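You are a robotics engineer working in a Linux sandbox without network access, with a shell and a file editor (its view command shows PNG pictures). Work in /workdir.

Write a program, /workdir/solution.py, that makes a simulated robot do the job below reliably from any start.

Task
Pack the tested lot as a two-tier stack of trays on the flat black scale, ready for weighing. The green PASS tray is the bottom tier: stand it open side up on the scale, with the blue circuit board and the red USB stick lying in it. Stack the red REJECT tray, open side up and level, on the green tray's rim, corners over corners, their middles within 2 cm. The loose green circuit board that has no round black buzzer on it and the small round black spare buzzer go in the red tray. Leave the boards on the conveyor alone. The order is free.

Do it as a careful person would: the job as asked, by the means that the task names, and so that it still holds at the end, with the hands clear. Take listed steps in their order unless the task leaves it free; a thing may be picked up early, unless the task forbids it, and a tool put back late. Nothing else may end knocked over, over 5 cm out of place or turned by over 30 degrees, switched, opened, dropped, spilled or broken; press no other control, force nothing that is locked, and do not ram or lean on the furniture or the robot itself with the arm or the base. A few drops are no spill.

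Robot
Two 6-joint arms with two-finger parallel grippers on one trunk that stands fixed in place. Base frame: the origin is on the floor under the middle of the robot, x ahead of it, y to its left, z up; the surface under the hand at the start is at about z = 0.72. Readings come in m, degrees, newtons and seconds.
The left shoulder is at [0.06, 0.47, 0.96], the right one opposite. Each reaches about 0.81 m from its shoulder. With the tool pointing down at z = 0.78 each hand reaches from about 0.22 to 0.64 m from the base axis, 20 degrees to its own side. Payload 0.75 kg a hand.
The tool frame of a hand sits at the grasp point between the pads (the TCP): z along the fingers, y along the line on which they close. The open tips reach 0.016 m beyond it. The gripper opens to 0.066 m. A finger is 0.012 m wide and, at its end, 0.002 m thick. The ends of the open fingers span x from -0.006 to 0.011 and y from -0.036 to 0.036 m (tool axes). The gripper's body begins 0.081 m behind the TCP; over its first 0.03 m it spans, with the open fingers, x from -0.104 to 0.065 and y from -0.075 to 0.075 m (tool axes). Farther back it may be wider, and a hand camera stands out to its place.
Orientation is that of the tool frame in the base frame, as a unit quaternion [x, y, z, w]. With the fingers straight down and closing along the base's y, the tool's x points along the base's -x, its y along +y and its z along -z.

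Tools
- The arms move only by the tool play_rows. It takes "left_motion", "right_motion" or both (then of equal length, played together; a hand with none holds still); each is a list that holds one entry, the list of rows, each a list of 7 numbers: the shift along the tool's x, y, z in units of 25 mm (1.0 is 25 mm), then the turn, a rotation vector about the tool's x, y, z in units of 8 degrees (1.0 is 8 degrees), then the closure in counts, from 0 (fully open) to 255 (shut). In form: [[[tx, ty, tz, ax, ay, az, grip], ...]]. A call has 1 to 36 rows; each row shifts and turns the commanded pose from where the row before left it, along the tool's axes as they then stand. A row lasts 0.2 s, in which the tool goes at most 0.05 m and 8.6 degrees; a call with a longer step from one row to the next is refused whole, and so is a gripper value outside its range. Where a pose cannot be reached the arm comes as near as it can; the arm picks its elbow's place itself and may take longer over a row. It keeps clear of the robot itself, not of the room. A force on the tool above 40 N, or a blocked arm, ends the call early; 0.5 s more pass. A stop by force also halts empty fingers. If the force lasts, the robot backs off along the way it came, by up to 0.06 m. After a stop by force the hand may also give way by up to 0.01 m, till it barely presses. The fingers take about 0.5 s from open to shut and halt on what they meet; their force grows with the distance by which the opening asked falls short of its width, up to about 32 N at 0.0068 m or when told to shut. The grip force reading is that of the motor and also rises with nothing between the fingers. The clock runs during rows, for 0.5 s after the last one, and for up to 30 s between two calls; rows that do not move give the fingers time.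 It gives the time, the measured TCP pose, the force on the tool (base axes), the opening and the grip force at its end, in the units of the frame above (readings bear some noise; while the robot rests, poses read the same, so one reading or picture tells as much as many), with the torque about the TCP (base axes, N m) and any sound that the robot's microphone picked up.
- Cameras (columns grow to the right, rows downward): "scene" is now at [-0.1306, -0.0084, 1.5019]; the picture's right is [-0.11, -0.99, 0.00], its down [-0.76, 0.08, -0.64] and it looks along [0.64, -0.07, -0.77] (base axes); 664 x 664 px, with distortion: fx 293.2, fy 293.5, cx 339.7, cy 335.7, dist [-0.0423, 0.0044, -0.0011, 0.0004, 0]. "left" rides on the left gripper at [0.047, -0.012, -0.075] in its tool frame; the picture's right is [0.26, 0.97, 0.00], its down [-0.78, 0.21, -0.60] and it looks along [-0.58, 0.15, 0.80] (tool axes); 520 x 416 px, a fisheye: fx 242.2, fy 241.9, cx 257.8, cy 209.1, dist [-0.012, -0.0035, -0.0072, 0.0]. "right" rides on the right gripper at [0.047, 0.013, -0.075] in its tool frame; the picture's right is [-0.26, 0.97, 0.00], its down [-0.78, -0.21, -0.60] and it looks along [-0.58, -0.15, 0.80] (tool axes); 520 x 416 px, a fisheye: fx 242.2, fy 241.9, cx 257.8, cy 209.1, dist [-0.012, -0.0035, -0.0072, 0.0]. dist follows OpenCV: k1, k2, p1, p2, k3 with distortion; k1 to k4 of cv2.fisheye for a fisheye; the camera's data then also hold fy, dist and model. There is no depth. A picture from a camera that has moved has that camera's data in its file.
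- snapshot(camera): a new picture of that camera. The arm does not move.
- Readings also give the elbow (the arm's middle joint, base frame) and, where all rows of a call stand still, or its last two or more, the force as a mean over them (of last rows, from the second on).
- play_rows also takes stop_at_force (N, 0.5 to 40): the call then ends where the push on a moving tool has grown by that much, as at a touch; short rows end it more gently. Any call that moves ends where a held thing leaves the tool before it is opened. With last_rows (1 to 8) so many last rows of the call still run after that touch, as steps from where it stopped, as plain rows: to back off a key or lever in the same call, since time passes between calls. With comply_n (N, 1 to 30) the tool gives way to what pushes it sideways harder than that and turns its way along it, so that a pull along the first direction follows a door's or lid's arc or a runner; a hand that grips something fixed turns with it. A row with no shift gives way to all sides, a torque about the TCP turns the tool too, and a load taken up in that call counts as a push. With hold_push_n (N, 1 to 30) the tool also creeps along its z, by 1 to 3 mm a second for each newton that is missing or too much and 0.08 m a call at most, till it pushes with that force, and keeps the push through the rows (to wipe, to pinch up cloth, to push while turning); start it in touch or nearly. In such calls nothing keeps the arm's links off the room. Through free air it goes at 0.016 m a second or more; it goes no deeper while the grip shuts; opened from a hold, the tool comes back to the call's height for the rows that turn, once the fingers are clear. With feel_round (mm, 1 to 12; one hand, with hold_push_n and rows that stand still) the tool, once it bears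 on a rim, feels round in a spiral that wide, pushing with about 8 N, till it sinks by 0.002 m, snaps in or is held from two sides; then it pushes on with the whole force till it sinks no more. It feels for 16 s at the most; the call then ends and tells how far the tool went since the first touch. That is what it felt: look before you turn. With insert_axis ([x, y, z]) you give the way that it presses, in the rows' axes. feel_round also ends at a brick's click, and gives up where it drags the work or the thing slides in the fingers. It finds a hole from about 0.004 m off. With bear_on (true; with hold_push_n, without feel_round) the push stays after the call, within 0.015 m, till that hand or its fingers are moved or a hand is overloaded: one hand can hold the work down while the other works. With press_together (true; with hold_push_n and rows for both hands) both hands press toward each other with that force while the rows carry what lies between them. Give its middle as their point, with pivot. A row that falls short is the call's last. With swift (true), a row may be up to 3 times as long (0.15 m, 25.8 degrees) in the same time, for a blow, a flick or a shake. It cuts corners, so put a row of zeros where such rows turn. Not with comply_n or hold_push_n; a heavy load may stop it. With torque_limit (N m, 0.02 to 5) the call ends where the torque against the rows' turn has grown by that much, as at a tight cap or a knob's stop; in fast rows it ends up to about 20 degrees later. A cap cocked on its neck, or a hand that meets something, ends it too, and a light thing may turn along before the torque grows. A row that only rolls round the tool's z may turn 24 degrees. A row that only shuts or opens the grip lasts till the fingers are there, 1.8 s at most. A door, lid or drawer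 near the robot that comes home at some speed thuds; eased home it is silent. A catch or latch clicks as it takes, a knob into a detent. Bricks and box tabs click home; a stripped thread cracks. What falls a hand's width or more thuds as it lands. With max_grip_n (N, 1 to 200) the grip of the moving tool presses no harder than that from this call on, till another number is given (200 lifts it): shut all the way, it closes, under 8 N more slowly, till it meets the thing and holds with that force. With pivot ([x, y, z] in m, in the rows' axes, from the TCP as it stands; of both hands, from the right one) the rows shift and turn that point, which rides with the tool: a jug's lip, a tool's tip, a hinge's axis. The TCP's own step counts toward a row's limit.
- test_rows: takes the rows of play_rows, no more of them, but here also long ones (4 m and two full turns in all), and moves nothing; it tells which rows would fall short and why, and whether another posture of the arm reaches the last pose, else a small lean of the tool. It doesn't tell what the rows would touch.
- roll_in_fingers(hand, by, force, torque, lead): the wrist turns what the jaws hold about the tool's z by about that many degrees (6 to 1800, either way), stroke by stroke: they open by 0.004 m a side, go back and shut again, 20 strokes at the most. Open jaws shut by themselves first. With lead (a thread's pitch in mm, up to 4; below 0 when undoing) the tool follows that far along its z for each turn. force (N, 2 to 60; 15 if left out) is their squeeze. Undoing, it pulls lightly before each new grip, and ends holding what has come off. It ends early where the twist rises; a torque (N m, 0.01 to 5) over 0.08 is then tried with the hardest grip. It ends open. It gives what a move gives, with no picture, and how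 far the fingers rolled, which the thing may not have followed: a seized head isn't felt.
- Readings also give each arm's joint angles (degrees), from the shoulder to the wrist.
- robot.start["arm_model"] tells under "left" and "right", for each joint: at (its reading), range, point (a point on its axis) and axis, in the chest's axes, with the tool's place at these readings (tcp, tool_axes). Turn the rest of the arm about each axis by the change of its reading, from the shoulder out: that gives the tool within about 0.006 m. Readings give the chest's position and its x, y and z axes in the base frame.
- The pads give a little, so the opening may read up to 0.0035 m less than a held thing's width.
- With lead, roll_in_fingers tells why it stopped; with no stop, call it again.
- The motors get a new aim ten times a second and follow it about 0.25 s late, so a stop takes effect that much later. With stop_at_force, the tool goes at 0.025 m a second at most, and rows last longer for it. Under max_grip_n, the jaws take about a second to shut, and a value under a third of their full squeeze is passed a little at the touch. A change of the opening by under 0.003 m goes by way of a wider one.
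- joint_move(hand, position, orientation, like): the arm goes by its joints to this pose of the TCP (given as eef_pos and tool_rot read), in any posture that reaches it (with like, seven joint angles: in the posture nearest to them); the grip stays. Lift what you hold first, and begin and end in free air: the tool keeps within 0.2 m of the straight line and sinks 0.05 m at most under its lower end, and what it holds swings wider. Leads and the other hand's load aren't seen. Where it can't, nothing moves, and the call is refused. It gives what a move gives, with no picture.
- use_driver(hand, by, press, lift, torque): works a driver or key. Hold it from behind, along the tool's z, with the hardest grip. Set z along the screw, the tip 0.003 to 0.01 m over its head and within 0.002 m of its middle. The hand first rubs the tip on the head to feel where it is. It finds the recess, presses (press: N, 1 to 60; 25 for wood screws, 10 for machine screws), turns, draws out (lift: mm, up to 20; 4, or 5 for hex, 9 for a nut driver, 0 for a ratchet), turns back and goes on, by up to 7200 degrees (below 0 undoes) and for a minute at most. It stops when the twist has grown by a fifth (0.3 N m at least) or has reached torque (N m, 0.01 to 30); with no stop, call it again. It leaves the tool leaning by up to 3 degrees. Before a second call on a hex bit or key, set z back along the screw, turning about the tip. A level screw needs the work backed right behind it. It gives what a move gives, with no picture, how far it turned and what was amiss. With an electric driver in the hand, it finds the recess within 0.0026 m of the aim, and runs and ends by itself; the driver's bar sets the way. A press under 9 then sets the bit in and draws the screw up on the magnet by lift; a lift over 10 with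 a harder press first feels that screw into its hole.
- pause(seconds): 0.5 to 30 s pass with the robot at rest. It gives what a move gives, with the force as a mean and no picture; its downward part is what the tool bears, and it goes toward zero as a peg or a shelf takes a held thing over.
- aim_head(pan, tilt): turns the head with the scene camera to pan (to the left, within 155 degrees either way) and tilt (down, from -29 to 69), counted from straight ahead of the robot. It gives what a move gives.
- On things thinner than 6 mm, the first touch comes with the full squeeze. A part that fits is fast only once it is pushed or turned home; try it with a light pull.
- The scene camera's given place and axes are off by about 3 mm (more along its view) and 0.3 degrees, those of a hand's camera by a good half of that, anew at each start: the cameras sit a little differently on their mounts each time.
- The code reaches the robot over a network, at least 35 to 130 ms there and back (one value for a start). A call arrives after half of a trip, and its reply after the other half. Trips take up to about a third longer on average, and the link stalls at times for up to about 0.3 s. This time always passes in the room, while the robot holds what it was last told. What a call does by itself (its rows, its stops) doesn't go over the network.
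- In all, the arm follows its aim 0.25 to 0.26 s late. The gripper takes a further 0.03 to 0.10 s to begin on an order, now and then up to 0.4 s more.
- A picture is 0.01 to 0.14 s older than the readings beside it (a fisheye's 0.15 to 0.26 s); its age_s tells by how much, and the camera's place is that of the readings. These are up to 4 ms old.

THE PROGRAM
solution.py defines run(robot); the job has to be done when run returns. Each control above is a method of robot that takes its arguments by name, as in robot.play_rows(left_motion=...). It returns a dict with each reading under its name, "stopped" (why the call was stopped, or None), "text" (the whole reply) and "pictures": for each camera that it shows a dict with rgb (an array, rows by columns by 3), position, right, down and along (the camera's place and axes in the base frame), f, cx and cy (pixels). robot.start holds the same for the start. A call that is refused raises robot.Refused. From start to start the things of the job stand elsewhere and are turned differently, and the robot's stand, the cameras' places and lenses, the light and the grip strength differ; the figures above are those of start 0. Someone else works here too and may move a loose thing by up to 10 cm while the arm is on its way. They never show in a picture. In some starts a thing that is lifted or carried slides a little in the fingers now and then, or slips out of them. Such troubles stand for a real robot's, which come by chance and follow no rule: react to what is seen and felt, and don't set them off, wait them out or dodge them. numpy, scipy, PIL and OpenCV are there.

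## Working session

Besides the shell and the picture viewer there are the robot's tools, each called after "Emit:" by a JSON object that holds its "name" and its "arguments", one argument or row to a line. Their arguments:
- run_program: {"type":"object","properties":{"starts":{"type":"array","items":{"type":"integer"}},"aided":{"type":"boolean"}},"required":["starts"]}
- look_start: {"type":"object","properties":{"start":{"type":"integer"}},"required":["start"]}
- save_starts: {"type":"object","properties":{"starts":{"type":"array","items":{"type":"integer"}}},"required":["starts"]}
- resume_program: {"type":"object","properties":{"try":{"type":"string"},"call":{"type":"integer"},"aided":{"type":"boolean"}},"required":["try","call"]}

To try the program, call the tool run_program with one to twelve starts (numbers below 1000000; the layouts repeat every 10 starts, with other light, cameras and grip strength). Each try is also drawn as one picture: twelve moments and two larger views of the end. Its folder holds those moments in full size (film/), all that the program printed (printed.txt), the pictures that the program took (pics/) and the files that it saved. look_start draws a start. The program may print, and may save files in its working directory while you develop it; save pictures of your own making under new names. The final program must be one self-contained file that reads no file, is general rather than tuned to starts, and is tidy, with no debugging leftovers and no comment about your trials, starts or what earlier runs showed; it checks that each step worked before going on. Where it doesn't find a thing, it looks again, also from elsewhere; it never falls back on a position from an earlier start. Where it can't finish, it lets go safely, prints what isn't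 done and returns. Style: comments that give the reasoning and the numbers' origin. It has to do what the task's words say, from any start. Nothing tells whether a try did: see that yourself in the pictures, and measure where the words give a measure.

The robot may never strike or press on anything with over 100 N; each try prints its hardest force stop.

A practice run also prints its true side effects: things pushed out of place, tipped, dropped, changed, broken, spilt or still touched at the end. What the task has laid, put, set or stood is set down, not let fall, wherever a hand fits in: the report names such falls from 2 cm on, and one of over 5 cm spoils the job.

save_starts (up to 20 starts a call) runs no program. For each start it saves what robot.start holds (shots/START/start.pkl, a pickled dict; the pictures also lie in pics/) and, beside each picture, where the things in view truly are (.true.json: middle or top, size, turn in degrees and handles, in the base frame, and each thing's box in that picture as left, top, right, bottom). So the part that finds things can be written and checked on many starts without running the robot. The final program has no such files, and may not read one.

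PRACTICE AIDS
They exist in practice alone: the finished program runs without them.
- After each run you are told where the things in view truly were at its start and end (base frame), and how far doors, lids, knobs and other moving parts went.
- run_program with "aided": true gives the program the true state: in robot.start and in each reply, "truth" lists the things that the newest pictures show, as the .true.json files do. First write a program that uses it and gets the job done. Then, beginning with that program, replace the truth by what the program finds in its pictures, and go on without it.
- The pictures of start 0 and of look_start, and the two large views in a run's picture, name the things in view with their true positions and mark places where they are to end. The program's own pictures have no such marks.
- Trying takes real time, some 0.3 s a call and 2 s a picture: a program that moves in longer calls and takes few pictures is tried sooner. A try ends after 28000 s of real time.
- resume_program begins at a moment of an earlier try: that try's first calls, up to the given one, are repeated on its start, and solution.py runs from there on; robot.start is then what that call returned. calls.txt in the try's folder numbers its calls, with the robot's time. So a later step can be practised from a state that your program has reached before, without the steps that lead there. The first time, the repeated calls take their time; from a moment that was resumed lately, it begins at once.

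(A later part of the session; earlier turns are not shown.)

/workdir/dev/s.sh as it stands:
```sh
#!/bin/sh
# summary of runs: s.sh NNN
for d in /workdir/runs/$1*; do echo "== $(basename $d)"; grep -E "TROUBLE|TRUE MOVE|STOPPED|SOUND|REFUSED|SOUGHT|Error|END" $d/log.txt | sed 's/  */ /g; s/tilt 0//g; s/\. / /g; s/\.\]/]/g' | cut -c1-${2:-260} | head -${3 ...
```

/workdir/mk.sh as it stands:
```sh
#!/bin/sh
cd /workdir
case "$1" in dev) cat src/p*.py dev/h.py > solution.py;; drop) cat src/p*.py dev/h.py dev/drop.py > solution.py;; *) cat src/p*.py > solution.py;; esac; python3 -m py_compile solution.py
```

Emit:
{"name": "run_program", "arguments": {
  "starts": [70,71,72,73,74,75,76,77,78,79],
  "aided": true
}}

```text
start 70: the program ran to its end; ended at 450 s after 228 calls; force stops 0; side effects: none; picture: runs/016_start70/film.png
truly, at the start (base frame, m): pass tray middle [0.38, 0.102, 0.737], turned -90.0 degrees; kitchen scale pan top [0.428, -0.098, 0.738], turned -90.0 degrees; circuit board middle [0.546, 0.141, 0.727], turned -89.0 degrees; pass tray top [0.38, 0.102, 0.723], turned -90.0 degrees; usb stick middle [0.474, -0.226, 0.724], turned 5.0 degrees; reject tray middle [0.378, -0.402, 0.737], turned -90.0 degrees; circuit board without a buzzer middle [0.337, 0.368, 0.726], turned -82.0 degrees; reject tray top [0.378, -0.402, 0.723], turned -90.0 degrees; kitchen scale tare button middle [0.324, -0.153, 0.739], slid to -0.0 (shut 0.0, open 0.002); kitchen scale middle [0.41, -0.098, 0.729], turned -90.0 degrees; number five board carrier middle [0.63, -0.048, 0.733], turned 0.0 degrees; black stop button middle [0.6, 0.33, 0.779], slid to -0.0 (shut 0.0, open 0.005); right switch lead middle [0.774, -0.233, 0.853];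 right cylinder cable middle [0.782, -0.191, 0.851]; right amplifier lead middle [0.786, -0.057, 0.814]; green start button middle [0.6, 0.39, 0.779], slid to -0.0 (shut 0.0, open 0.005)
truly, at the end (base frame, m): pass tray middle [0.423, -0.097, 0.755], turned -87.0 degrees; kitchen scale pan top [0.428, -0.098, 0.738], turned -90.0 degrees; pass tray top [0.423, -0.097, 0.741], turned -87.0 degrees; reject tray middle [0.424, -0.096, 0.79], turned 93.0 degrees; circuit board without a buzzer middle [0.423, -0.105, 0.783], turned 4.0 degrees; reject tray top [0.424, -0.096, 0.776], turned 93.0 degrees; spare buzzer middle [0.389, -0.047, 0.782], turned 112.0 degrees; kitchen scale tare button middle [0.324, -0.153, 0.739], slid to -0.0 (shut 0.0, open 0.002); station selector middle [0.6, 0.455, 0.784], turned to 60.0 degrees (shut 0.0, open 120.0); green start button middle [0.6, 0.39, 0.779], slid to -0.0 (shut 0.0, open 0.005); speed dial middle [0.6, 0.525, 0.784], turned to 60.0 degrees (shut 0.0, open 120.0); black stop button middle [0.6, 0.33, 0.779], slid to -0.0 (shut 0.0, open 0.005); direction switch middle [0.6, 0.595, 0.784], turned to 90.0 degrees (shut 0.0, open 90.0); kitchen scale middle [0.41, -0.098, 0.729], turned -90.0 degrees; main switch middle [0.6, 0.665, 0.784], turned to 90.0 degrees (shut 0.0, open 90.0); red emergency stop middle [0.695, 0.335, 0.799], slid to 0.0 (shut 0.0, open 0.008)
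truly, parts that move: kitchen scale tare button slides from 0 (shut) to 2 (open) mm: -0 at the start, -0 to -0 on the way, -0 at the end; black stop button slides from 0 (shut) to 5 (open) mm: -0 at the start, -0 to -0 on the way, -0 at the end; green start button slides from 0 (shut) to 5 (open) mm: -0 at the start, -0 to -0 on the way, -0 at the end; station selector turns from 0 (shut) to 120 (open) degrees: 60 at the start, 60 to 60 on the way, 60 at the end; speed dial turns from 0 (shut) to 120 (open) degrees: 60 at the start, 60 to 60 on the way, 60 at the end; direction switch turns from 0 (shut) to 90 (open) degrees: 90 at the start, 90 to 90 on the way, 90 at the end; main switch turns from 0 (shut) to 90 (open) degrees: 90 at the start, 90 to 90 on the way, 90 at the end; red emergency stop slides from 0 (shut) to 8 (open) mm: 0 at the start, 0 to 0 on the way, 0 at the end

start 71: the program ran to its end; ended at 463 s after 214 calls; force stops 0; side effects: none; picture: runs/016_start71/film.png
truly, at the start (base frame, m): pass tray middle [0.354, 0.275, 0.737], turned -91.0 degrees; kitchen scale pan top [0.428, 0.056, 0.738], turned -90.0 degrees; circuit board middle [0.486, 0.192, 0.727], turned 86.0 degrees; pass tray top [0.354, 0.275, 0.723], turned -91.0 degrees; usb stick middle [0.46, -0.325, 0.724], turned -70.0 degrees; reject tray middle [0.35, -0.175, 0.737], turned -90.0 degrees; circuit board without a buzzer middle [0.341, 0.479, 0.726], turned 156.0 degrees; reject tray top [0.35, -0.175, 0.723], turned -90.0 degrees; spare buzzer middle [0.465, -0.251, 0.725], turned -47.0 degrees; kitchen scale tare button middle [0.324, 0.001, 0.739], slid to -0.0 (shut 0.0, open 0.002); kitchen scale middle [0.41, 0.056, 0.729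], turned -90.0 degrees; black stop button middle [0.6, 0.33, 0.779], slid to -0.0 (shut 0.0, open 0.005); green start button middle [0.6, 0.39, 0.779], slid to -0.0 (shut 0.0, open 0.005); station selector middle [0.6, 0.455, 0.784], turned to 60.0 degrees (shut 0.0, open 120.0); speed dial middle [0.6, 0.525, 0.784], turned to 60.0 degrees (shut 0.0, open 120.0); red emergency stop middle [0.695, 0.335, 0.799], slid to 0.0 (shut 0.0, open 0.008)
truly, at the end (base frame, m): pass tray middle [0.419, 0.056, 0.755], turned -90.0 degrees; kitchen scale pan top [0.428, 0.056, 0.738], turned -90.0 degrees; pass tray top [0.419, 0.056, 0.741], turned -90.0 degrees; reject tray middle [0.419, 0.056, 0.79], turned -90.0 degrees; circuit board without a buzzer middle [0.419, 0.064, 0.783], turned 180.0 degrees; reject tray top [0.419, 0.056, 0.776], turned -90.0 degrees; spare buzzer middle [0.388, 0.003, 0.782], turned -18.0 degrees; station selector middle [0.6, 0.455, 0.784], turned to 60.0 degrees (shut 0.0, open 120.0); green start button middle [0.6, 0.39, 0.779], slid to -0.0 (shut 0.0, open 0.005); speed dial middle [0.6, 0.525, 0.784], turned to 60.0 degrees (shut 0.0, open 120.0); black stop button middle [0.6, 0.33, 0.779], slid to -0.0 (shut 0.0, open 0.005); direction switch middle [0.6, 0.595, 0.784], turned to 90.0 degrees (shut 0.0, open 90.0)
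truly, parts that move: kitchen scale tare button slides from 0 (shut) to 2 (open) mm: -0 at the start, -0 to -0 on the way, -0 at the end; black stop button slides from 0 (shut) to 5 (open) mm: -0 at the start, -0 to -0 on the way, -0 at the end; green start button slides from 0 (shut) to 5 (open) mm: -0 at the start, -0 to -0 on the way, -0 at the end; station selector turns from 0 (shut) to 120 (open) degrees: 60 at the start, 60 to 60 on the way, 60 at the end; speed dial turns from 0 (shut) to 120 (open) degrees: 60 at the start, 60 to 60 on the way, 60 at the end; red emergency stop slides from 0 (shut) to 8 (open) mm: 0 at the start, 0 to 0 on the way, 0 at the end; direction switch turns from 0 (shut) to 90 (open) degrees: 90 at the start, 90 to 90 on the way, 90 at the end; main switch turns from 0 (shut) to 90 (open) degrees: 90 at the start, 90 to 90 on the way, 90 at the end

start 72: the program ran to its end; ended at 530 s after 242 calls; force stops 0; side effects: none; picture: runs/016_start72/film.png
truly, at the start (base frame, m): pass tray middle [0.294, 0.134, 0.737], turned -89.0 degrees; kitchen scale pan top [0.378, -0.082, 0.738], turned -90.0 degrees; circuit board middle [0.457, 0.101, 0.727], turned 148.0 degrees; pass tray top [0.294, 0.134, 0.723], turned -89.0 degrees; usb stick middle [0.575, -0.283, 0.724], turned -105.0 degrees; reject tray middle [0.365, -0.406, 0.737], turned -90.0 degrees; circuit board without a buzzer middle [0.407, 0.346, 0.726], turned -90.0 degrees; reject tray top [0.365, -0.406, 0.723], turned -90.0 degrees; spare buzzer middle [0.565, -0.17, 0.725], turned -38.0 degrees; kitchen scale middle [0.36, -0.082, 0.729], turned -90.0 degrees; kitchen scale tare button middle [0.274, -0.137, 0.739], slid to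 -0.0 (shut 0.0, open 0.002); right switch lead middle [0.724, -0.283, 0.853]; right cylinder cable middle [0.732, -0.241, 0.851]; number five board carrier middle [0.58, -0.032, 0.733], turned 0.0 degrees; black stop button middle [0.55, 0.28, 0.779], slid to -0.0 (shut 0.0, open 0.005); right amplifier lead middle [0.736, -0.107, 0.814]
truly, at the end (base frame, m): pass tray middle [0.374, -0.086, 0.755], turned -90.0 degrees; kitchen scale pan top [0.378, -0.082, 0.738], turned -90.0 degrees; pass tray top [0.374, -0.086, 0.741], turned -90.0 degrees; reject tray middle [0.375, -0.087, 0.79], turned 90.0 degrees; circuit board without a buzzer middle [0.375, -0.099, 0.783], turned 179.0 degrees; reject tray top [0.375, -0.087, 0.776], turned 90.0 degrees; spare buzzer middle [0.344, -0.038, 0.782], turned 112.0 degrees; speed dial middle [0.55, 0.475, 0.784], turned to 60.0 degrees (shut 0.0, open 120.0); station selector middle [0.55, 0.405, 0.784], turned to 60.0 degrees (shut 0.0, open 120.0); kitchen scale tare button middle [0.274, -0.137, 0.739], slid to -0.0 (shut 0.0, open 0.002); direction switch middle [0.55, 0.545, 0.784], turned to 90.0 degrees (shut 0.0, open 90.0); green start button middle [0.55, 0.34, 0.779], slid to -0.0 (shut 0.0, open 0.005); black stop button middle [0.55, 0.28, 0.779], slid to -0.0 (shut 0.0, open 0.005); kitchen scale middle [0.36, -0.082, 0.729], turned -90.0 degrees; red emergency stop middle [0.645, 0.285, 0.799], slid to 0.0 (shut 0.0, open 0.008); blue spot switch middle [0.645, 0.615, 0.784], turned to 90.0 degrees (shut 0.0, open 90.0)
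truly, parts that move: kitchen scale tare button slides from 0 (shut) to 2 (open) mm: -0 at the start, -0 to -0 on the way, -0 at the end; black stop button slides from 0 (shut) to 5 (open) mm: -0 at the start, -0 to -0 on the way, -0 at the end; speed dial turns from 0 (shut) to 120 (open) degrees: 60 at the start, 60 to 60 on the way, 60 at the end; station selector turns from 0 (shut) to 120 (open) degrees: 60 at the start, 60 to 60 on the way, 60 at the end; direction switch turns from 0 (shut) to 90 (open) degrees: 90 at the start, 90 to 90 on the way, 90 at the end; green start button slides from 0 (shut) to 5 (open) mm: -0 at the start, -0 to -0 on the way, -0 at the end; main switch turns from 0 (shut) to 90 (open) degrees: 90 at the start, 90 to 90 on the way, 90 at the end; red emergency stop slides from 0 (shut) to 8 (open) mm: 0 at the start, 0 to 0 on the way, 0 at the end

start 73: the program ran to its end; ended at 522 s after 263 calls; force stops 0; side effects: none; picture: runs/016_start73/film.png
truly, at the start (base frame, m): pass tray middle [0.294, 0.219, 0.737], turned 76.0 degrees; kitchen scale pan top [0.378, 0.023, 0.738], turned -90.0 degrees; circuit board middle [0.45, 0.228, 0.727], turned 155.0 degrees; pass tray top [0.294, 0.219, 0.723], turned 76.0 degrees; usb stick middle [0.375, -0.301, 0.724], turned 65.0 degrees; reject tray middle [0.3, -0.158, 0.737], turned -90.0 degrees; circuit board without a buzzer middle [0.392, 0.421, 0.726], turned -134.0 degrees; reject tray top [0.3, -0.158, 0.723], turned -90.0 degrees; spare buzzer middle [0.562, -0.117, 0.725], turned 48.0 degrees; kitchen scale tare button middle [0.274, -0.032, 0.739], slid to -0.0 (shut 0.0, open 0.002); kitchen scale middle [0.36, 0.023, 0.729], turned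 -90.0 degrees; black stop button middle [0.55, 0.28, 0.779], slid to -0.0 (shut 0.0, open 0.005); green start button middle [0.55, 0.34, 0.779], slid to -0.0 (shut 0.0, open 0.005); station selector middle [0.55, 0.405, 0.784], turned to 60.0 degrees (shut 0.0, open 120.0); red emergency stop middle [0.645, 0.285, 0.799], slid to 0.0 (shut 0.0, open 0.008); speed dial middle [0.55, 0.475, 0.784], turned to 60.0 degrees (shut 0.0, open 120.0)
truly, at the end (base frame, m): pass tray middle [0.37, 0.024, 0.755], turned 89.0 degrees; kitchen scale pan top [0.378, 0.023, 0.738], turned -90.0 degrees; pass tray top [0.37, 0.024, 0.741], turned 89.0 degrees; usb stick middle [0.35, -0.018, 0.746], turned 180.0 degrees; reject tray middle [0.371, 0.025, 0.79], turned -90.0 degrees; circuit board without a buzzer middle [0.373, 0.036, 0.783], turned 179.0 degrees; reject tray top [0.371, 0.025, 0.776], turned -90.0 degrees; spare buzzer middle [0.398, -0.024, 0.782], turned -44.0 degrees; station selector middle [0.55, 0.405, 0.784], turned to 60.0 degrees (shut 0.0, open 120.0); speed dial middle [0.55, 0.475, 0.784], turned to 60.0 degrees (shut 0.0, open 120.0); direction switch middle [0.55, 0.545, 0.784], turned to 90.0 degrees (shut 0.0, open 90.0); green start button middle [0.55, 0.34, 0.779], slid to -0.0 (shut 0.0, open 0.005); black stop button middle [0.55, 0.28, 0.779], slid to -0.0 (shut 0.0, open 0.005); red emergency stop middle [0.645, 0.285, 0.799], slid to 0.0 (shut 0.0, open 0.008); kitchen scale tare button middle [0.274, -0.032, 0.739], slid to -0.0 (shut 0.0, open 0.002); blue spot switch middle [0.645, 0.615, 0.784], turned to 90.0 degrees (shut 0.0, open 90.0)
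truly, parts that move: kitchen scale tare button slides from 0 (shut) to 2 (open) mm: -0 at the start, -0 to -0 on the way, -0 at the end; black stop button slides from 0 (shut) to 5 (open) mm: -0 at the start, -0 to -0 on the way, -0 at the end; green start button slides from 0 (shut) to 5 (open) mm: -0 at the start, -0 to -0 on the way, -0 at the end; station selector turns from 0 (shut) to 120 (open) degrees: 60 at the start, 60 to 60 on the way, 60 at the end; red emergency stop slides from 0 (shut) to 8 (open) mm: 0 at the start, 0 to 0 on the way, 0 at the end; speed dial turns from 0 (shut) to 120 (open) degrees: 60 at the start, 60 to 60 on the way, 60 at the end; direction switch turns from 0 (shut) to 90 (open) degrees: 90 at the start, 90 to 90 on the way, 90 at the end; main switch turns from 0 (shut) to 90 (open) degrees: 90 at the start, 90 to 90 on the way, 90 at the end

start 74: the program ran to its end; ended at 447 s after 221 calls; force stops 0; side effects: none; picture: runs/016_start74/film.png
truly, at the start (base frame, m): pass tray middle [0.38, 0.154, 0.737], turned -90.0 degrees; kitchen scale pan top [0.428, -0.046, 0.738], turned -90.0 degrees; circuit board middle [0.495, 0.171, 0.727], turned 0.0 degrees; pass tray top [0.38, 0.154, 0.723], turned -90.0 degrees; usb stick middle [0.571, -0.342, 0.724], turned 155.0 degrees; reject tray middle [0.36, -0.314, 0.737], turned -90.0 degrees; circuit board without a buzzer middle [0.414, 0.321, 0.726], turned 144.0 degrees; reject tray top [0.36, -0.314, 0.723], turned -90.0 degrees; spare buzzer middle [0.55, -0.109, 0.725], turned -87.0 degrees; kitchen scale tare button middle [0.324, -0.101, 0.739], slid to -0.0 (shut 0.0, open 0.002); kitchen scale middle [0.41, -0.046, 0.729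], turned -90.0 degrees; black stop button middle [0.6, 0.33, 0.779], slid to -0.0 (shut 0.0, open 0.005); number five board carrier middle [0.63, 0.004, 0.733], turned 0.0 degrees; green start button middle [0.6, 0.39, 0.779], slid to -0.0 (shut 0.0, open 0.005); red emergency stop middle [0.695, 0.335, 0.799], slid to 0.0 (shut 0.0, open 0.008); right switch lead middle [0.774, -0.233, 0.853]
truly, at the end (base frame, m): pass tray middle [0.425, -0.055, 0.755], turned -90.0 degrees; kitchen scale pan top [0.428, -0.046, 0.738], turned -90.0 degrees; pass tray top [0.425, -0.055, 0.741], turned -90.0 degrees; reject tray middle [0.424, -0.055, 0.79], turned -90.0 degrees; circuit board without a buzzer middle [0.424, -0.043, 0.783], turned 180.0 degrees; reject tray top [0.424, -0.055, 0.776], turned -90.0 degrees; spare buzzer middle [0.454, -0.101, 0.782], turned -147.0 degrees; station selector middle [0.6, 0.455, 0.784], turned to 60.0 degrees (shut 0.0, open 120.0); kitchen scale tare button middle [0.324, -0.101, 0.739], slid to -0.0 (shut 0.0, open 0.002); green start button middle [0.6, 0.39, 0.779], slid to -0.0 (shut 0.0, open 0.005); speed dial middle [0.6, 0.525, 0.784], turned to 60.0 degrees (shut 0.0, open 120.0); black stop button middle [0.6, 0.33, 0.779], slid to -0.0 (shut 0.0, open 0.005); direction switch middle [0.6, 0.595, 0.784], turned to 90.0 degrees (shut 0.0, open 90.0); kitchen scale middle [0.41, -0.046, 0.729], turned -90.0 degrees
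truly, parts that move: kitchen scale tare button slides from 0 (shut) to 2 (open) mm: -0 at the start, -0 to -0 on the way, -0 at the end; black stop button slides from 0 (shut) to 5 (open) mm: -0 at the start, -0 to -0 on the way, -0 at the end; green start button slides from 0 (shut) to 5 (open) mm: -0 at the start, -0 to -0 on the way, -0 at the end; red emergency stop slides from 0 (shut) to 8 (open) mm: 0 at the start, 0 to 0 on the way, 0 at the end; station selector turns from 0 (shut) to 120 (open) degrees: 60 at the start, 60 to 60 on the way, 60 at the end; speed dial turns from 0 (shut) to 120 (open) degrees: 60 at the start, 60 to 60 on the way, 60 at the end; direction switch turns from 0 (shut) to 90 (open) degrees: 90 at the start, 90 to 90 on the way, 90 at the end

start 75: the program ran to its end; ended at 453 s after 220 calls; force stops 0; side effects: none; picture: runs/016_start75/film.png
truly, at the start (base frame, m): pass tray middle [0.304, 0.098, 0.737], turned -175.0 degrees; kitchen scale pan top [0.378, -0.09, 0.738], turned -90.0 degrees; circuit board middle [0.526, 0.157, 0.727], turned 90.0 degrees; pass tray top [0.304, 0.098, 0.723], turned -175.0 degrees; usb stick middle [0.496, -0.336, 0.724], turned -40.0 degrees; reject tray middle [0.331, -0.336, 0.737], turned -90.0 degrees; circuit board without a buzzer middle [0.305, 0.235, 0.726], turned -52.0 degrees; reject tray top [0.331, -0.336, 0.723], turned -90.0 degrees; spare buzzer middle [0.45, -0.24, 0.725], turned 177.0 degrees; right switch lead middle [0.724, -0.233, 0.853]; right fibre loop middle [0.74, -0.29, 0.829]; right second amplifier lead middle [0.742, -0.384, 0.822]; right cylinder cable middle [0.732, -0.191, 0.851]; black stop button middle [0.55,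 0.33, 0.779], slid to -0.0 (shut 0.0, open 0.005); kitchen scale middle [0.36, -0.09, 0.729], turned -90.0 degrees; right near clamp jaw middle [0.789, -0.215, 0.87], slid to 0.0003 (shut 0.0, open 0.06)
truly, at the end (base frame, m): pass tray middle [0.37, -0.087, 0.755], turned -91.0 degrees; kitchen scale pan top [0.378, -0.09, 0.738], turned -90.0 degrees; pass tray top [0.37, -0.087, 0.741], turned -91.0 degrees; reject tray middle [0.368, -0.086, 0.79], turned -91.0 degrees; circuit board without a buzzer middle [0.37, -0.08, 0.783], turned -2.0 degrees; reject tray top [0.368, -0.086, 0.776], turned -91.0 degrees; spare buzzer middle [0.34, -0.136, 0.782], turned 176.0 degrees; station selector middle [0.55, 0.455, 0.784], turned to 60.0 degrees (shut 0.0, open 120.0); green start button middle [0.55, 0.39, 0.779], slid to -0.0 (shut 0.0, open 0.005); speed dial middle [0.55, 0.525, 0.784], turned to 60.0 degrees (shut 0.0, open 120.0); kitchen scale tare button middle [0.274, -0.145, 0.739], slid to -0.0 (shut 0.0, open 0.002); black stop button middle [0.55, 0.33, 0.779], slid to -0.0 (shut 0.0, open 0.005); direction switch middle [0.55, 0.595, 0.784], turned to 90.0 degrees (shut 0.0, open 90.0); kitchen scale middle [0.36, -0.09, 0.729], turned -90.0 degrees; main switch middle [0.55, 0.665, 0.784], turned to 90.0 degrees (shut 0.0, open 90.0); red emergency stop middle [0.645, 0.335, 0.799], slid to 0.0 (shut 0.0, open 0.008)
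truly, parts that move: black stop button slides from 0 (shut) to 5 (open) mm: -0 at the start, -0 to -0 on the way, -0 at the end; right near clamp jaw slides from 0 (shut) to 60 (open) mm: 0.3 at the start, 0.3 to 0.3 on the way, 0.3 at the end; station selector turns from 0 (shut) to 120 (open) degrees: 60 at the start, 60 to 60 on the way, 60 at the end; green start button slides from 0 (shut) to 5 (open) mm: -0 at the start, -0 to -0 on the way, -0 at the end; speed dial turns from 0 (shut) to 120 (open) degrees: 60 at the start, 60 to 60 on the way, 60 at the end; kitchen scale tare button slides from 0 (shut) to 2 (open) mm: -0 at the start, -0 to -0 on the way, -0 at the end; direction switch turns from 0 (shut) to 90 (open) degrees: 90 at the start, 90 to 90 on the way, 90 at the end; red emergency stop slides from 0 (shut) to 8 (open) mm: 0 at the start, 0 to 0 on the way, 0 at the end

start 76: the program ran to its end; ended at 485 s after 239 calls; force stops 0; side effects: none; picture: runs/016_start76/film.png
truly, at the start (base frame, m): pass tray middle [0.383, 0.231, 0.737], turned 100.0 degrees; kitchen scale pan top [0.428, 0.041, 0.738], turned -90.0 degrees; circuit board middle [0.546, 0.221, 0.727], turned 145.0 degrees; pass tray top [0.383, 0.231, 0.723], turned 100.0 degrees; usb stick middle [0.52, -0.351, 0.724], turned -8.0 degrees; reject tray middle [0.377, -0.272, 0.737], turned -90.0 degrees; circuit board without a buzzer middle [0.473, 0.396, 0.726], turned -7.0 degrees; reject tray top [0.377, -0.272, 0.723], turned -90.0 degrees; spare buzzer middle [0.526, -0.144, 0.725], turned 100.0 degrees; black stop button middle [0.6, 0.33, 0.779], slid to -0.0 (shut 0.0, open 0.005); kitchen scale middle [0.41, 0.041, 0.729],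 turned -90.0 degrees; kitchen scale tare button middle [0.324, -0.014, 0.739], slid to -0.0 (shut 0.0, open 0.002); green start button middle [0.6, 0.39, 0.779], slid to -0.0 (shut 0.0, open 0.005); number five board carrier middle [0.63, 0.091, 0.733], turned 0.0 degrees; red emergency stop middle [0.695, 0.335, 0.799], slid to 0.0 (shut 0.0, open 0.008); station selector middle [0.6, 0.455, 0.784], turned to 60.0 degrees (shut 0.0, open 120.0)
truly, at the end (base frame, m): pass tray middle [0.414, 0.043, 0.755], turned 88.0 degrees; kitchen scale pan top [0.428, 0.041, 0.738], turned -90.0 degrees; pass tray top [0.414, 0.043, 0.741], turned 88.0 degrees; reject tray middle [0.414, 0.043, 0.79], turned -92.0 degrees; circuit board without a buzzer middle [0.416, 0.05, 0.783], turned 0.0 degrees; reject tray top [0.414, 0.043, 0.776], turned -92.0 degrees; spare buzzer middle [0.441, -0.009, 0.782], turned 67.0 degrees; station selector middle [0.6, 0.455, 0.784], turned to 60.0 degrees (shut 0.0, open 120.0); green start button middle [0.6, 0.39, 0.779], slid to -0.0 (shut 0.0, open 0.005); speed dial middle [0.6, 0.525, 0.784], turned to 60.0 degrees (shut 0.0, open 120.0); black stop button middle [0.6, 0.33, 0.779], slid to -0.0 (shut 0.0, open 0.005); direction switch middle [0.6, 0.595, 0.784], turned to 90.0 degrees (shut 0.0, open 90.0); kitchen scale tare button middle [0.324, -0.014, 0.739], slid to -0.0 (shut 0.0, open 0.002)
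truly, parts that move: black stop button slides from 0 (shut) to 5 (open) mm: -0 at the start, -0 to -0 on the way, -0 at the end; kitchen scale tare button slides from 0 (shut) to 2 (open) mm: -0 at the start, -0 to -0 on the way, -0 at the end; green start button slides from 0 (shut) to 5 (open) mm: -0 at the start, -0 to -0 on the way, -0 at the end; red emergency stop slides from 0 (shut) to 8 (open) mm: 0 at the start, 0 to 0 on the way, 0 at the end; station selector turns from 0 (shut) to 120 (open) degrees: 60 at the start, 60 to 60 on the way, 60 at the end; speed dial turns from 0 (shut) to 120 (open) degrees: 60 at the start, 60 to 60 on the way, 60 at the end; direction switch turns from 0 (shut) to 90 (open) degrees: 90 at the start, 90 to 90 on the way, 90 at the end; main switch turns from 0 (shut) to 90 (open) degrees: 90 at the start, 90 to 90 on the way, 90 at the end

start 77: the program ran to its end; ended at 452 s after 226 calls; force stops 0; side effects: none; picture: runs/016_start77/film.png
truly, at the start (base frame, m): pass tray middle [0.363, 0.213, 0.737], turned -174.0 degrees; kitchen scale pan top [0.378, -0.116, 0.738], turned -90.0 degrees; circuit board middle [0.468, 0.099, 0.727], turned 90.0 degrees; pass tray top [0.363, 0.213, 0.723], turned -174.0 degrees; usb stick middle [0.514, -0.249, 0.724], turned -29.0 degrees; reject tray middle [0.346, -0.367, 0.737], turned -90.0 degrees; circuit board without a buzzer middle [0.368, 0.357, 0.726], turned 174.0 degrees; reject tray top [0.346, -0.367, 0.723], turned -90.0 degrees; spare buzzer middle [0.462, -0.26, 0.725], turned 29.0 degrees; black stop button middle [0.55, 0.28, 0.779], slid to -0.0 (shut 0.0, open 0.005); kitchen scale tare button middle [0.274, -0.171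, 0.739], slid to -0.0 (shut 0.0, open 0.002); kitchen scale middle [0.36, -0.116, 0.729], turned -90.0 degrees; green start button middle [0.55, 0.34, 0.779], slid to -0.0 (shut 0.0, open 0.005); red emergency stop middle [0.645, 0.285, 0.799], slid to 0.0 (shut 0.0, open 0.008); station selector middle [0.55, 0.405, 0.784], turned to 60.0 degrees (shut 0.0, open 120.0); left switch lead middle [0.724, 0.217, 0.853]
truly, at the end (base frame, m): pass tray middle [0.372, -0.115, 0.755], turned 89.0 degrees; kitchen scale pan top [0.378, -0.116, 0.738], turned -90.0 degrees; pass tray top [0.372, -0.115, 0.741], turned 89.0 degrees; reject tray middle [0.373, -0.113, 0.79], turned 90.0 degrees; circuit board without a buzzer middle [0.38, -0.124, 0.783], turned 179.0 degrees; reject tray top [0.373, -0.113, 0.776], turned 90.0 degrees; spare buzzer middle [0.402, -0.063, 0.782], turned -150.0 degrees; kitchen scale tare button middle [0.274, -0.171, 0.739], slid to -0.0 (shut 0.0, open 0.002); station selector middle [0.55, 0.405, 0.784], turned to 60.0 degrees (shut 0.0, open 120.0); speed dial middle [0.55, 0.475, 0.784], turned to 60.0 degrees (shut 0.0, open 120.0); green start button middle [0.55, 0.34, 0.779], slid to -0.0 (shut 0.0, open 0.005); direction switch middle [0.55, 0.545, 0.784], turned to 90.0 degrees (shut 0.0, open 90.0); black stop button middle [0.55, 0.28, 0.779], slid to -0.0 (shut 0.0, open 0.005); kitchen scale middle [0.36, -0.116, 0.729], turned -90.0 degrees; red emergency stop middle [0.645, 0.285, 0.799], slid to 0.0 (shut 0.0, open 0.008); blue spot switch middle [0.645, 0.615, 0.784], turned to 90.0 degrees (shut 0.0, open 90.0)
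truly, parts that move: black stop button slides from 0 (shut) to 5 (open) mm: -0 at the start, -0 to -0 on the way, -0 at the end; kitchen scale tare button slides from 0 (shut) to 2 (open) mm: -0 at the start, -0 to -0 on the way, -0 at the end; green start button slides from 0 (shut) to 5 (open) mm: -0 at the start, -0 to -0 on the way, -0 at the end; red emergency stop slides from 0 (shut) to 8 (open) mm: 0 at the start, 0 to 0 on the way, 0 at the end; station selector turns from 0 (shut) to 120 (open) degrees: 60 at the start, 60 to 60 on the way, 60 at the end; speed dial turns from 0 (shut) to 120 (open) degrees: 60 at the start, 60 to 60 on the way, 60 at the end; direction switch turns from 0 (shut) to 90 (open) degrees: 90 at the start, 90 to 90 on the way, 90 at the end; blue spot switch turns from 0 (shut) to 90 (open) degrees: 90 at the start, 90 to 90 on the way, 90 at the end

start 78: the program ran to its end; ended at 483 s after 228 calls; force stops 0; side effects: none; picture: runs/016_start78/film.png
truly, at the start (base frame, m): pass tray middle [0.298, 0.158, 0.737], turned 100.0 degrees; kitchen scale pan top [0.407, -0.05, 0.738], turned -90.0 degrees; circuit board middle [0.483, 0.155, 0.727], turned 113.0 degrees; pass tray top [0.298, 0.158, 0.723], turned 100.0 degrees; usb stick middle [0.465, -0.292, 0.724], turned -174.0 degrees; reject tray middle [0.299, -0.365, 0.737], turned -90.0 degrees; circuit board without a buzzer middle [0.455, 0.359, 0.726], turned -85.0 degrees; reject tray top [0.299, -0.365, 0.723], turned -90.0 degrees; spare buzzer middle [0.537, -0.135, 0.725], turned 171.0 degrees; kitchen scale tare button middle [0.303, -0.105, 0.739], slid to -0.0 (shut 0.0, open 0.002); kitchen scale middle [0.389, -0.05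, 0.729], turned -90.0 degrees; black stop button middle [0.55, 0.28, 0.779], slid to -0.0 (shut 0.0, open 0.005); green start button middle [0.55, 0.34, 0.779], slid to -0.0 (shut 0.0, open 0.005); number five board carrier middle [0.609, 0.0, 0.733], turned 0.0 degrees; red emergency stop middle [0.645, 0.285, 0.799], slid to 0.0 (shut 0.0, open 0.008); station selector middle [0.55, 0.405, 0.784], turned to 60.0 degrees (shut 0.0, open 120.0)
truly, at the end (base frame, m): pass tray middle [0.393, -0.05, 0.755], turned 90.0 degrees; kitchen scale pan top [0.407, -0.05, 0.738], turned -90.0 degrees; pass tray top [0.393, -0.05, 0.741], turned 90.0 degrees; reject tray middle [0.392, -0.051, 0.79], turned 90.0 degrees; circuit board without a buzzer middle [0.394, -0.058, 0.783], turned 179.0 degrees; reject tray top [0.392, -0.051, 0.776], turned 90.0 degrees; spare buzzer middle [0.421, -0.004, 0.782], turned 1.0 degrees; speed dial middle [0.55, 0.475, 0.784], turned to 60.0 degrees (shut 0.0, open 120.0); station selector middle [0.55, 0.405, 0.784], turned to 60.0 degrees (shut 0.0, open 120.0); direction switch middle [0.55, 0.545, 0.784], turned to 90.0 degrees (shut 0.0, open 90.0); green start button middle [0.55, 0.34, 0.779], slid to -0.0 (shut 0.0, open 0.005); black stop button middle [0.55, 0.28, 0.779], slid to -0.0 (shut 0.0, open 0.005); kitchen scale tare button middle [0.303, -0.105, 0.739], slid to -0.0 (shut 0.0, open 0.002); red emergency stop middle [0.645, 0.285, 0.799], slid to 0.0 (shut 0.0, open 0.008); kitchen scale middle [0.389, -0.05, 0.729], turned -90.0 degrees; blue spot switch middle [0.645, 0.615, 0.784], turned to 90.0 degrees (shut 0.0, open 90.0)
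truly, parts that move: kitchen scale tare button slides from 0 (shut) to 2 (open) mm: -0 at the start, -0 to -0 on the way, -0 at the end; black stop button slides from 0 (shut) to 5 (open) mm: -0 at the start, -0 to -0 on the way, -0 at the end; green start button slides from 0 (shut) to 5 (open) mm: -0 at the start, -0 to -0 on the way, -0 at the end; red emergency stop slides from 0 (shut) to 8 (open) mm: 0 at the start, 0 to 0 on the way, 0 at the end; station selector turns from 0 (shut) to 120 (open) degrees: 60 at the start, 60 to 60 on the way, 60 at the end; speed dial turns from 0 (shut) to 120 (open) degrees: 60 at the start, 60 to 60 on the way, 60 at the end; direction switch turns from 0 (shut) to 90 (open) degrees: 90 at the start, 90 to 90 on the way, 90 at the end; main switch turns from 0 (shut) to 90 (open) degrees: 90 at the start, 90 to 90 on the way, 90 at the end

start 79: the program ran to its end; ended at 440 s after 224 calls; force stops 0; side effects: none; picture: runs/016_start79/film.png
truly, at the start (base frame, m): pass tray middle [0.347, 0.221, 0.737], turned -107.0 degrees; kitchen scale pan top [0.395, 0.0, 0.738], turned -90.0 degrees; circuit board middle [0.597, 0.196, 0.727], turned -130.0 degrees; pass tray top [0.347, 0.221, 0.723], turned -107.0 degrees; usb stick middle [0.568, -0.347, 0.724], turned 168.0 degrees; reject tray middle [0.36, -0.296, 0.737], turned -90.0 degrees; circuit board without a buzzer middle [0.477, 0.331, 0.726], turned 7.0 degrees; reject tray top [0.36, -0.296, 0.723], turned -90.0 degrees; spare buzzer middle [0.401, -0.111, 0.725], turned 0.0 degrees; kitchen scale tare button middle [0.291, -0.055, 0.739], slid to -0.0 (shut 0.0, open 0.002); kitchen scale middle [0.377, 0.0, 0.729],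 turned -90.0 degrees; black stop button middle [0.6, 0.33, 0.779], slid to -0.0 (shut 0.0, open 0.005); number five board carrier middle [0.597, 0.05, 0.733], turned 0.0 degrees; green start button middle [0.6, 0.39, 0.779], slid to -0.0 (shut 0.0, open 0.005); right switch lead middle [0.774, -0.233, 0.853]; right cylinder cable middle [0.782, -0.191, 0.851]
truly, at the end (base frame, m): pass tray middle [0.392, -0.002, 0.755], turned -90.0 degrees; kitchen scale pan top [0.395, 0.0, 0.738], turned -90.0 degrees; pass tray top [0.392, -0.002, 0.741], turned -90.0 degrees; reject tray middle [0.391, -0.002, 0.79], turned -90.0 degrees; circuit board without a buzzer middle [0.39, 0.008, 0.783], turned 0.0 degrees; reject tray top [0.391, -0.002, 0.776], turned -90.0 degrees; spare buzzer middle [0.369, -0.05, 0.782], turned -25.0 degrees; station selector middle [0.6, 0.455, 0.784], turned to 60.0 degrees (shut 0.0, open 120.0); green start button middle [0.6, 0.39, 0.779], slid to -0.0 (shut 0.0, open 0.005); speed dial middle [0.6, 0.525, 0.784], turned to 60.0 degrees (shut 0.0, open 120.0); black stop button middle [0.6, 0.33, 0.779], slid to -0.0 (shut 0.0, open 0.005); direction switch middle [0.6, 0.595, 0.784], turned to 90.0 degrees (shut 0.0, open 90.0); kitchen scale tare button middle [0.291, -0.055, 0.739], slid to -0.0 (shut 0.0, open 0.002)
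truly, parts that move: kitchen scale tare button slides from 0 (shut) to 2 (open) mm: -0 at the start, -0 to -0 on the way, -0 at the end; black stop button slides from 0 (shut) to 5 (open) mm: -0 at the start, -0 to -0 on the way, -0 at the end; green start button slides from 0 (shut) to 5 (open) mm: -0 at the start, -0 to -0 on the way, -0 at the end; station selector turns from 0 (shut) to 120 (open) degrees: 60 at the start, 60 to 60 on the way, 60 at the end; speed dial turns from 0 (shut) to 120 (open) degrees: 60 at the start, 60 to 60 on the way, 60 at the end; direction switch turns from 0 (shut) to 90 (open) degrees: 90 at the start, 90 to 90 on the way, 90 at the end; main switch turns from 0 (shut) to 90 (open) degrees: 90 at the start, 90 to 90 on the way, 90 at the end; red emergency stop slides from 0 (shut) to 8 (open) mm: 0 at the start, 0 to 0 on the way, 0 at the end
```

```bash
cd /workdir && dev/s.sh 016 250 8
```

```text
== 016_start70
[228] END cpu 81 t 449.6 | buzzer [50.8 32.4 4 19 ]  | green tray [ 13 1 18 -87]  | USB stick [ 41.9 15.8 4 -90 ]  | blue board [-20 1 4 -1]  | red tray [-0.9 1.1 35 0 ]  | green board [-8.9 1.5 4 1 ] 
== 016_start71
[214] END cpu 98 t 463.0 | buzzer [ 53 -31 4 72]  | green tray [ 9 0 18 -90]  | USB stick [ 45 -2 4 -89]  | blue board [-21 0 4 0]  | red tray [ 0 0 35 0]  | green board [-8 0 4 -0] 
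== 016_start72
[123] TRUE MOVE circuit board [86 12 0] 
[242] END cpu 106 t 530.3 | buzzer [49 31 4 22]  | green tray [ 14 -4 18 -90]  | USB stick [ 41 -4 4 -90]  | blue board [-21 -2 4 -0]  | red tray [ 1 1 35 0]  | green board [-12 0 4 -1] 
== 016_start73
[263] END cpu 96 t 521.4 | buzzer [49 27 4 46]  | green tray [10 1 18 89]  | USB stick [-42.3 19.3 4 -89 ]  | blue board [23 -1.6 4 -1 ]  | red tray [ 1 -1 35 1]  | green board [-11 2 4 -1] 
== 016_start74
[221] END cpu 79 t 446.4 | buzzer [ 46 30 4 -57]  | green tray [ 15 -9 18 -90]  | USB stick [45 6 4 89]  | blue board [-20 -1 4 -1]  | red tray [ 0 -1 35 0]  | green board [-12 0 4 -0] 
== 016_start75
[220] END cpu 103 t 453.1 | buzzer [ 50.5 -27.1 4 87 ]  | green tray [10 3 18 89]  | USB stick [ 42.1 -7.3 4 -90 ]  | blue board [-18 0.7 4 -1 ]  | red tray [-1 -2 35 0]  | green board [-6 1.9 4 -1 ] 
== 016_start76
[15] TRUE MOVE spare buzzer [-39 39 0] 
[239] END cpu 110 t 485.0 | buzzer [ 51 28.8 4 -21 ]  | green tray [ 4 2 18 88]  | USB stick [-43.4 9.5 4 -90 ]  | blue board [21 0.7 4 0 ]  | red tray [ 0 0 35 0]  | green board [-7.1 1.8 4 2 ] 
== 016_start77
[226] END cpu 84 t 451.6 | buzzer [ 50 -29 4 -60]  | green tray [12 1 18 89]  | USB stick [-43.1 4.2 4 -89 ]  | blue board [20 -0.7 4 0 ]  | red tray [ 2 -1 35 1]  | green board [-11 -7 4 -1] 
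== 016_start78
[15] TRUE MOVE spare buzzer [-34 -68 0] 
[228] END cpu 117 t 483.0 | buzzer [ 47 -29 4 -89]  | green tray [ 4 0 18 -90]  | USB stick [-44 -5 4 89]  | blue board [19 -2 4 -1]  | red tray [-1 1 35 0]  | green board [-7 -2 4 -1] 
== 016_start79
[224] END cpu 87 t 439.5 | buzzer [ 48 -22 4 65]  | green tray [ 15 -2 18 -90]  | USB stick [ 44 2 4 -90]  | blue board [-18 0 4 -1]  | red tray [ 0 -1 35 0]  | green board [-10 -1 4 0] 
```

```bash
cd /workdir && cat dev/drop.py && ./mk.sh drop && echo built
```

```text
# ======== dev: injected drops ========
_carry=Job.carry; _DROP={}
def _dcarry(self,plan,end):
    if _DROP.get('job') is not self:
        _DROP.clear(); _DROP['job']=self; _DROP['rng']=np.random.default_rng(int(abs(self.robot.start['pictures']['scene']['f'])*1000))
    rng=_DROP['rng']
    if plan.thing.name not in _DROP:
        _DROP[plan.thing.name]=1
        path=way(self.bench,plan,plan.held,end,plan.arm.q)
        want=rng.uniform(0.0,0.19)
        k=next((i for i,T in enumerate(path) if i>2 and apart(T@inv(plan.grip),end)<want),len(path)-1)
        plan.arm.trace(path[:k+1]); plan.arm.open(plan.arm.gap+0.012); plan.arm.move(raised(plan.arm.hand,.015)); plan.arm.open(0)
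        if plan.arm.gap<plan.thing.thickness[0]: raise Trouble('INJECTED %s %.0f mm before its place'%(plan.thing.name,apart(plan.held,end)*1000))
    return _carry(self,plan,end)
Job.carry=_dcarry
built
```

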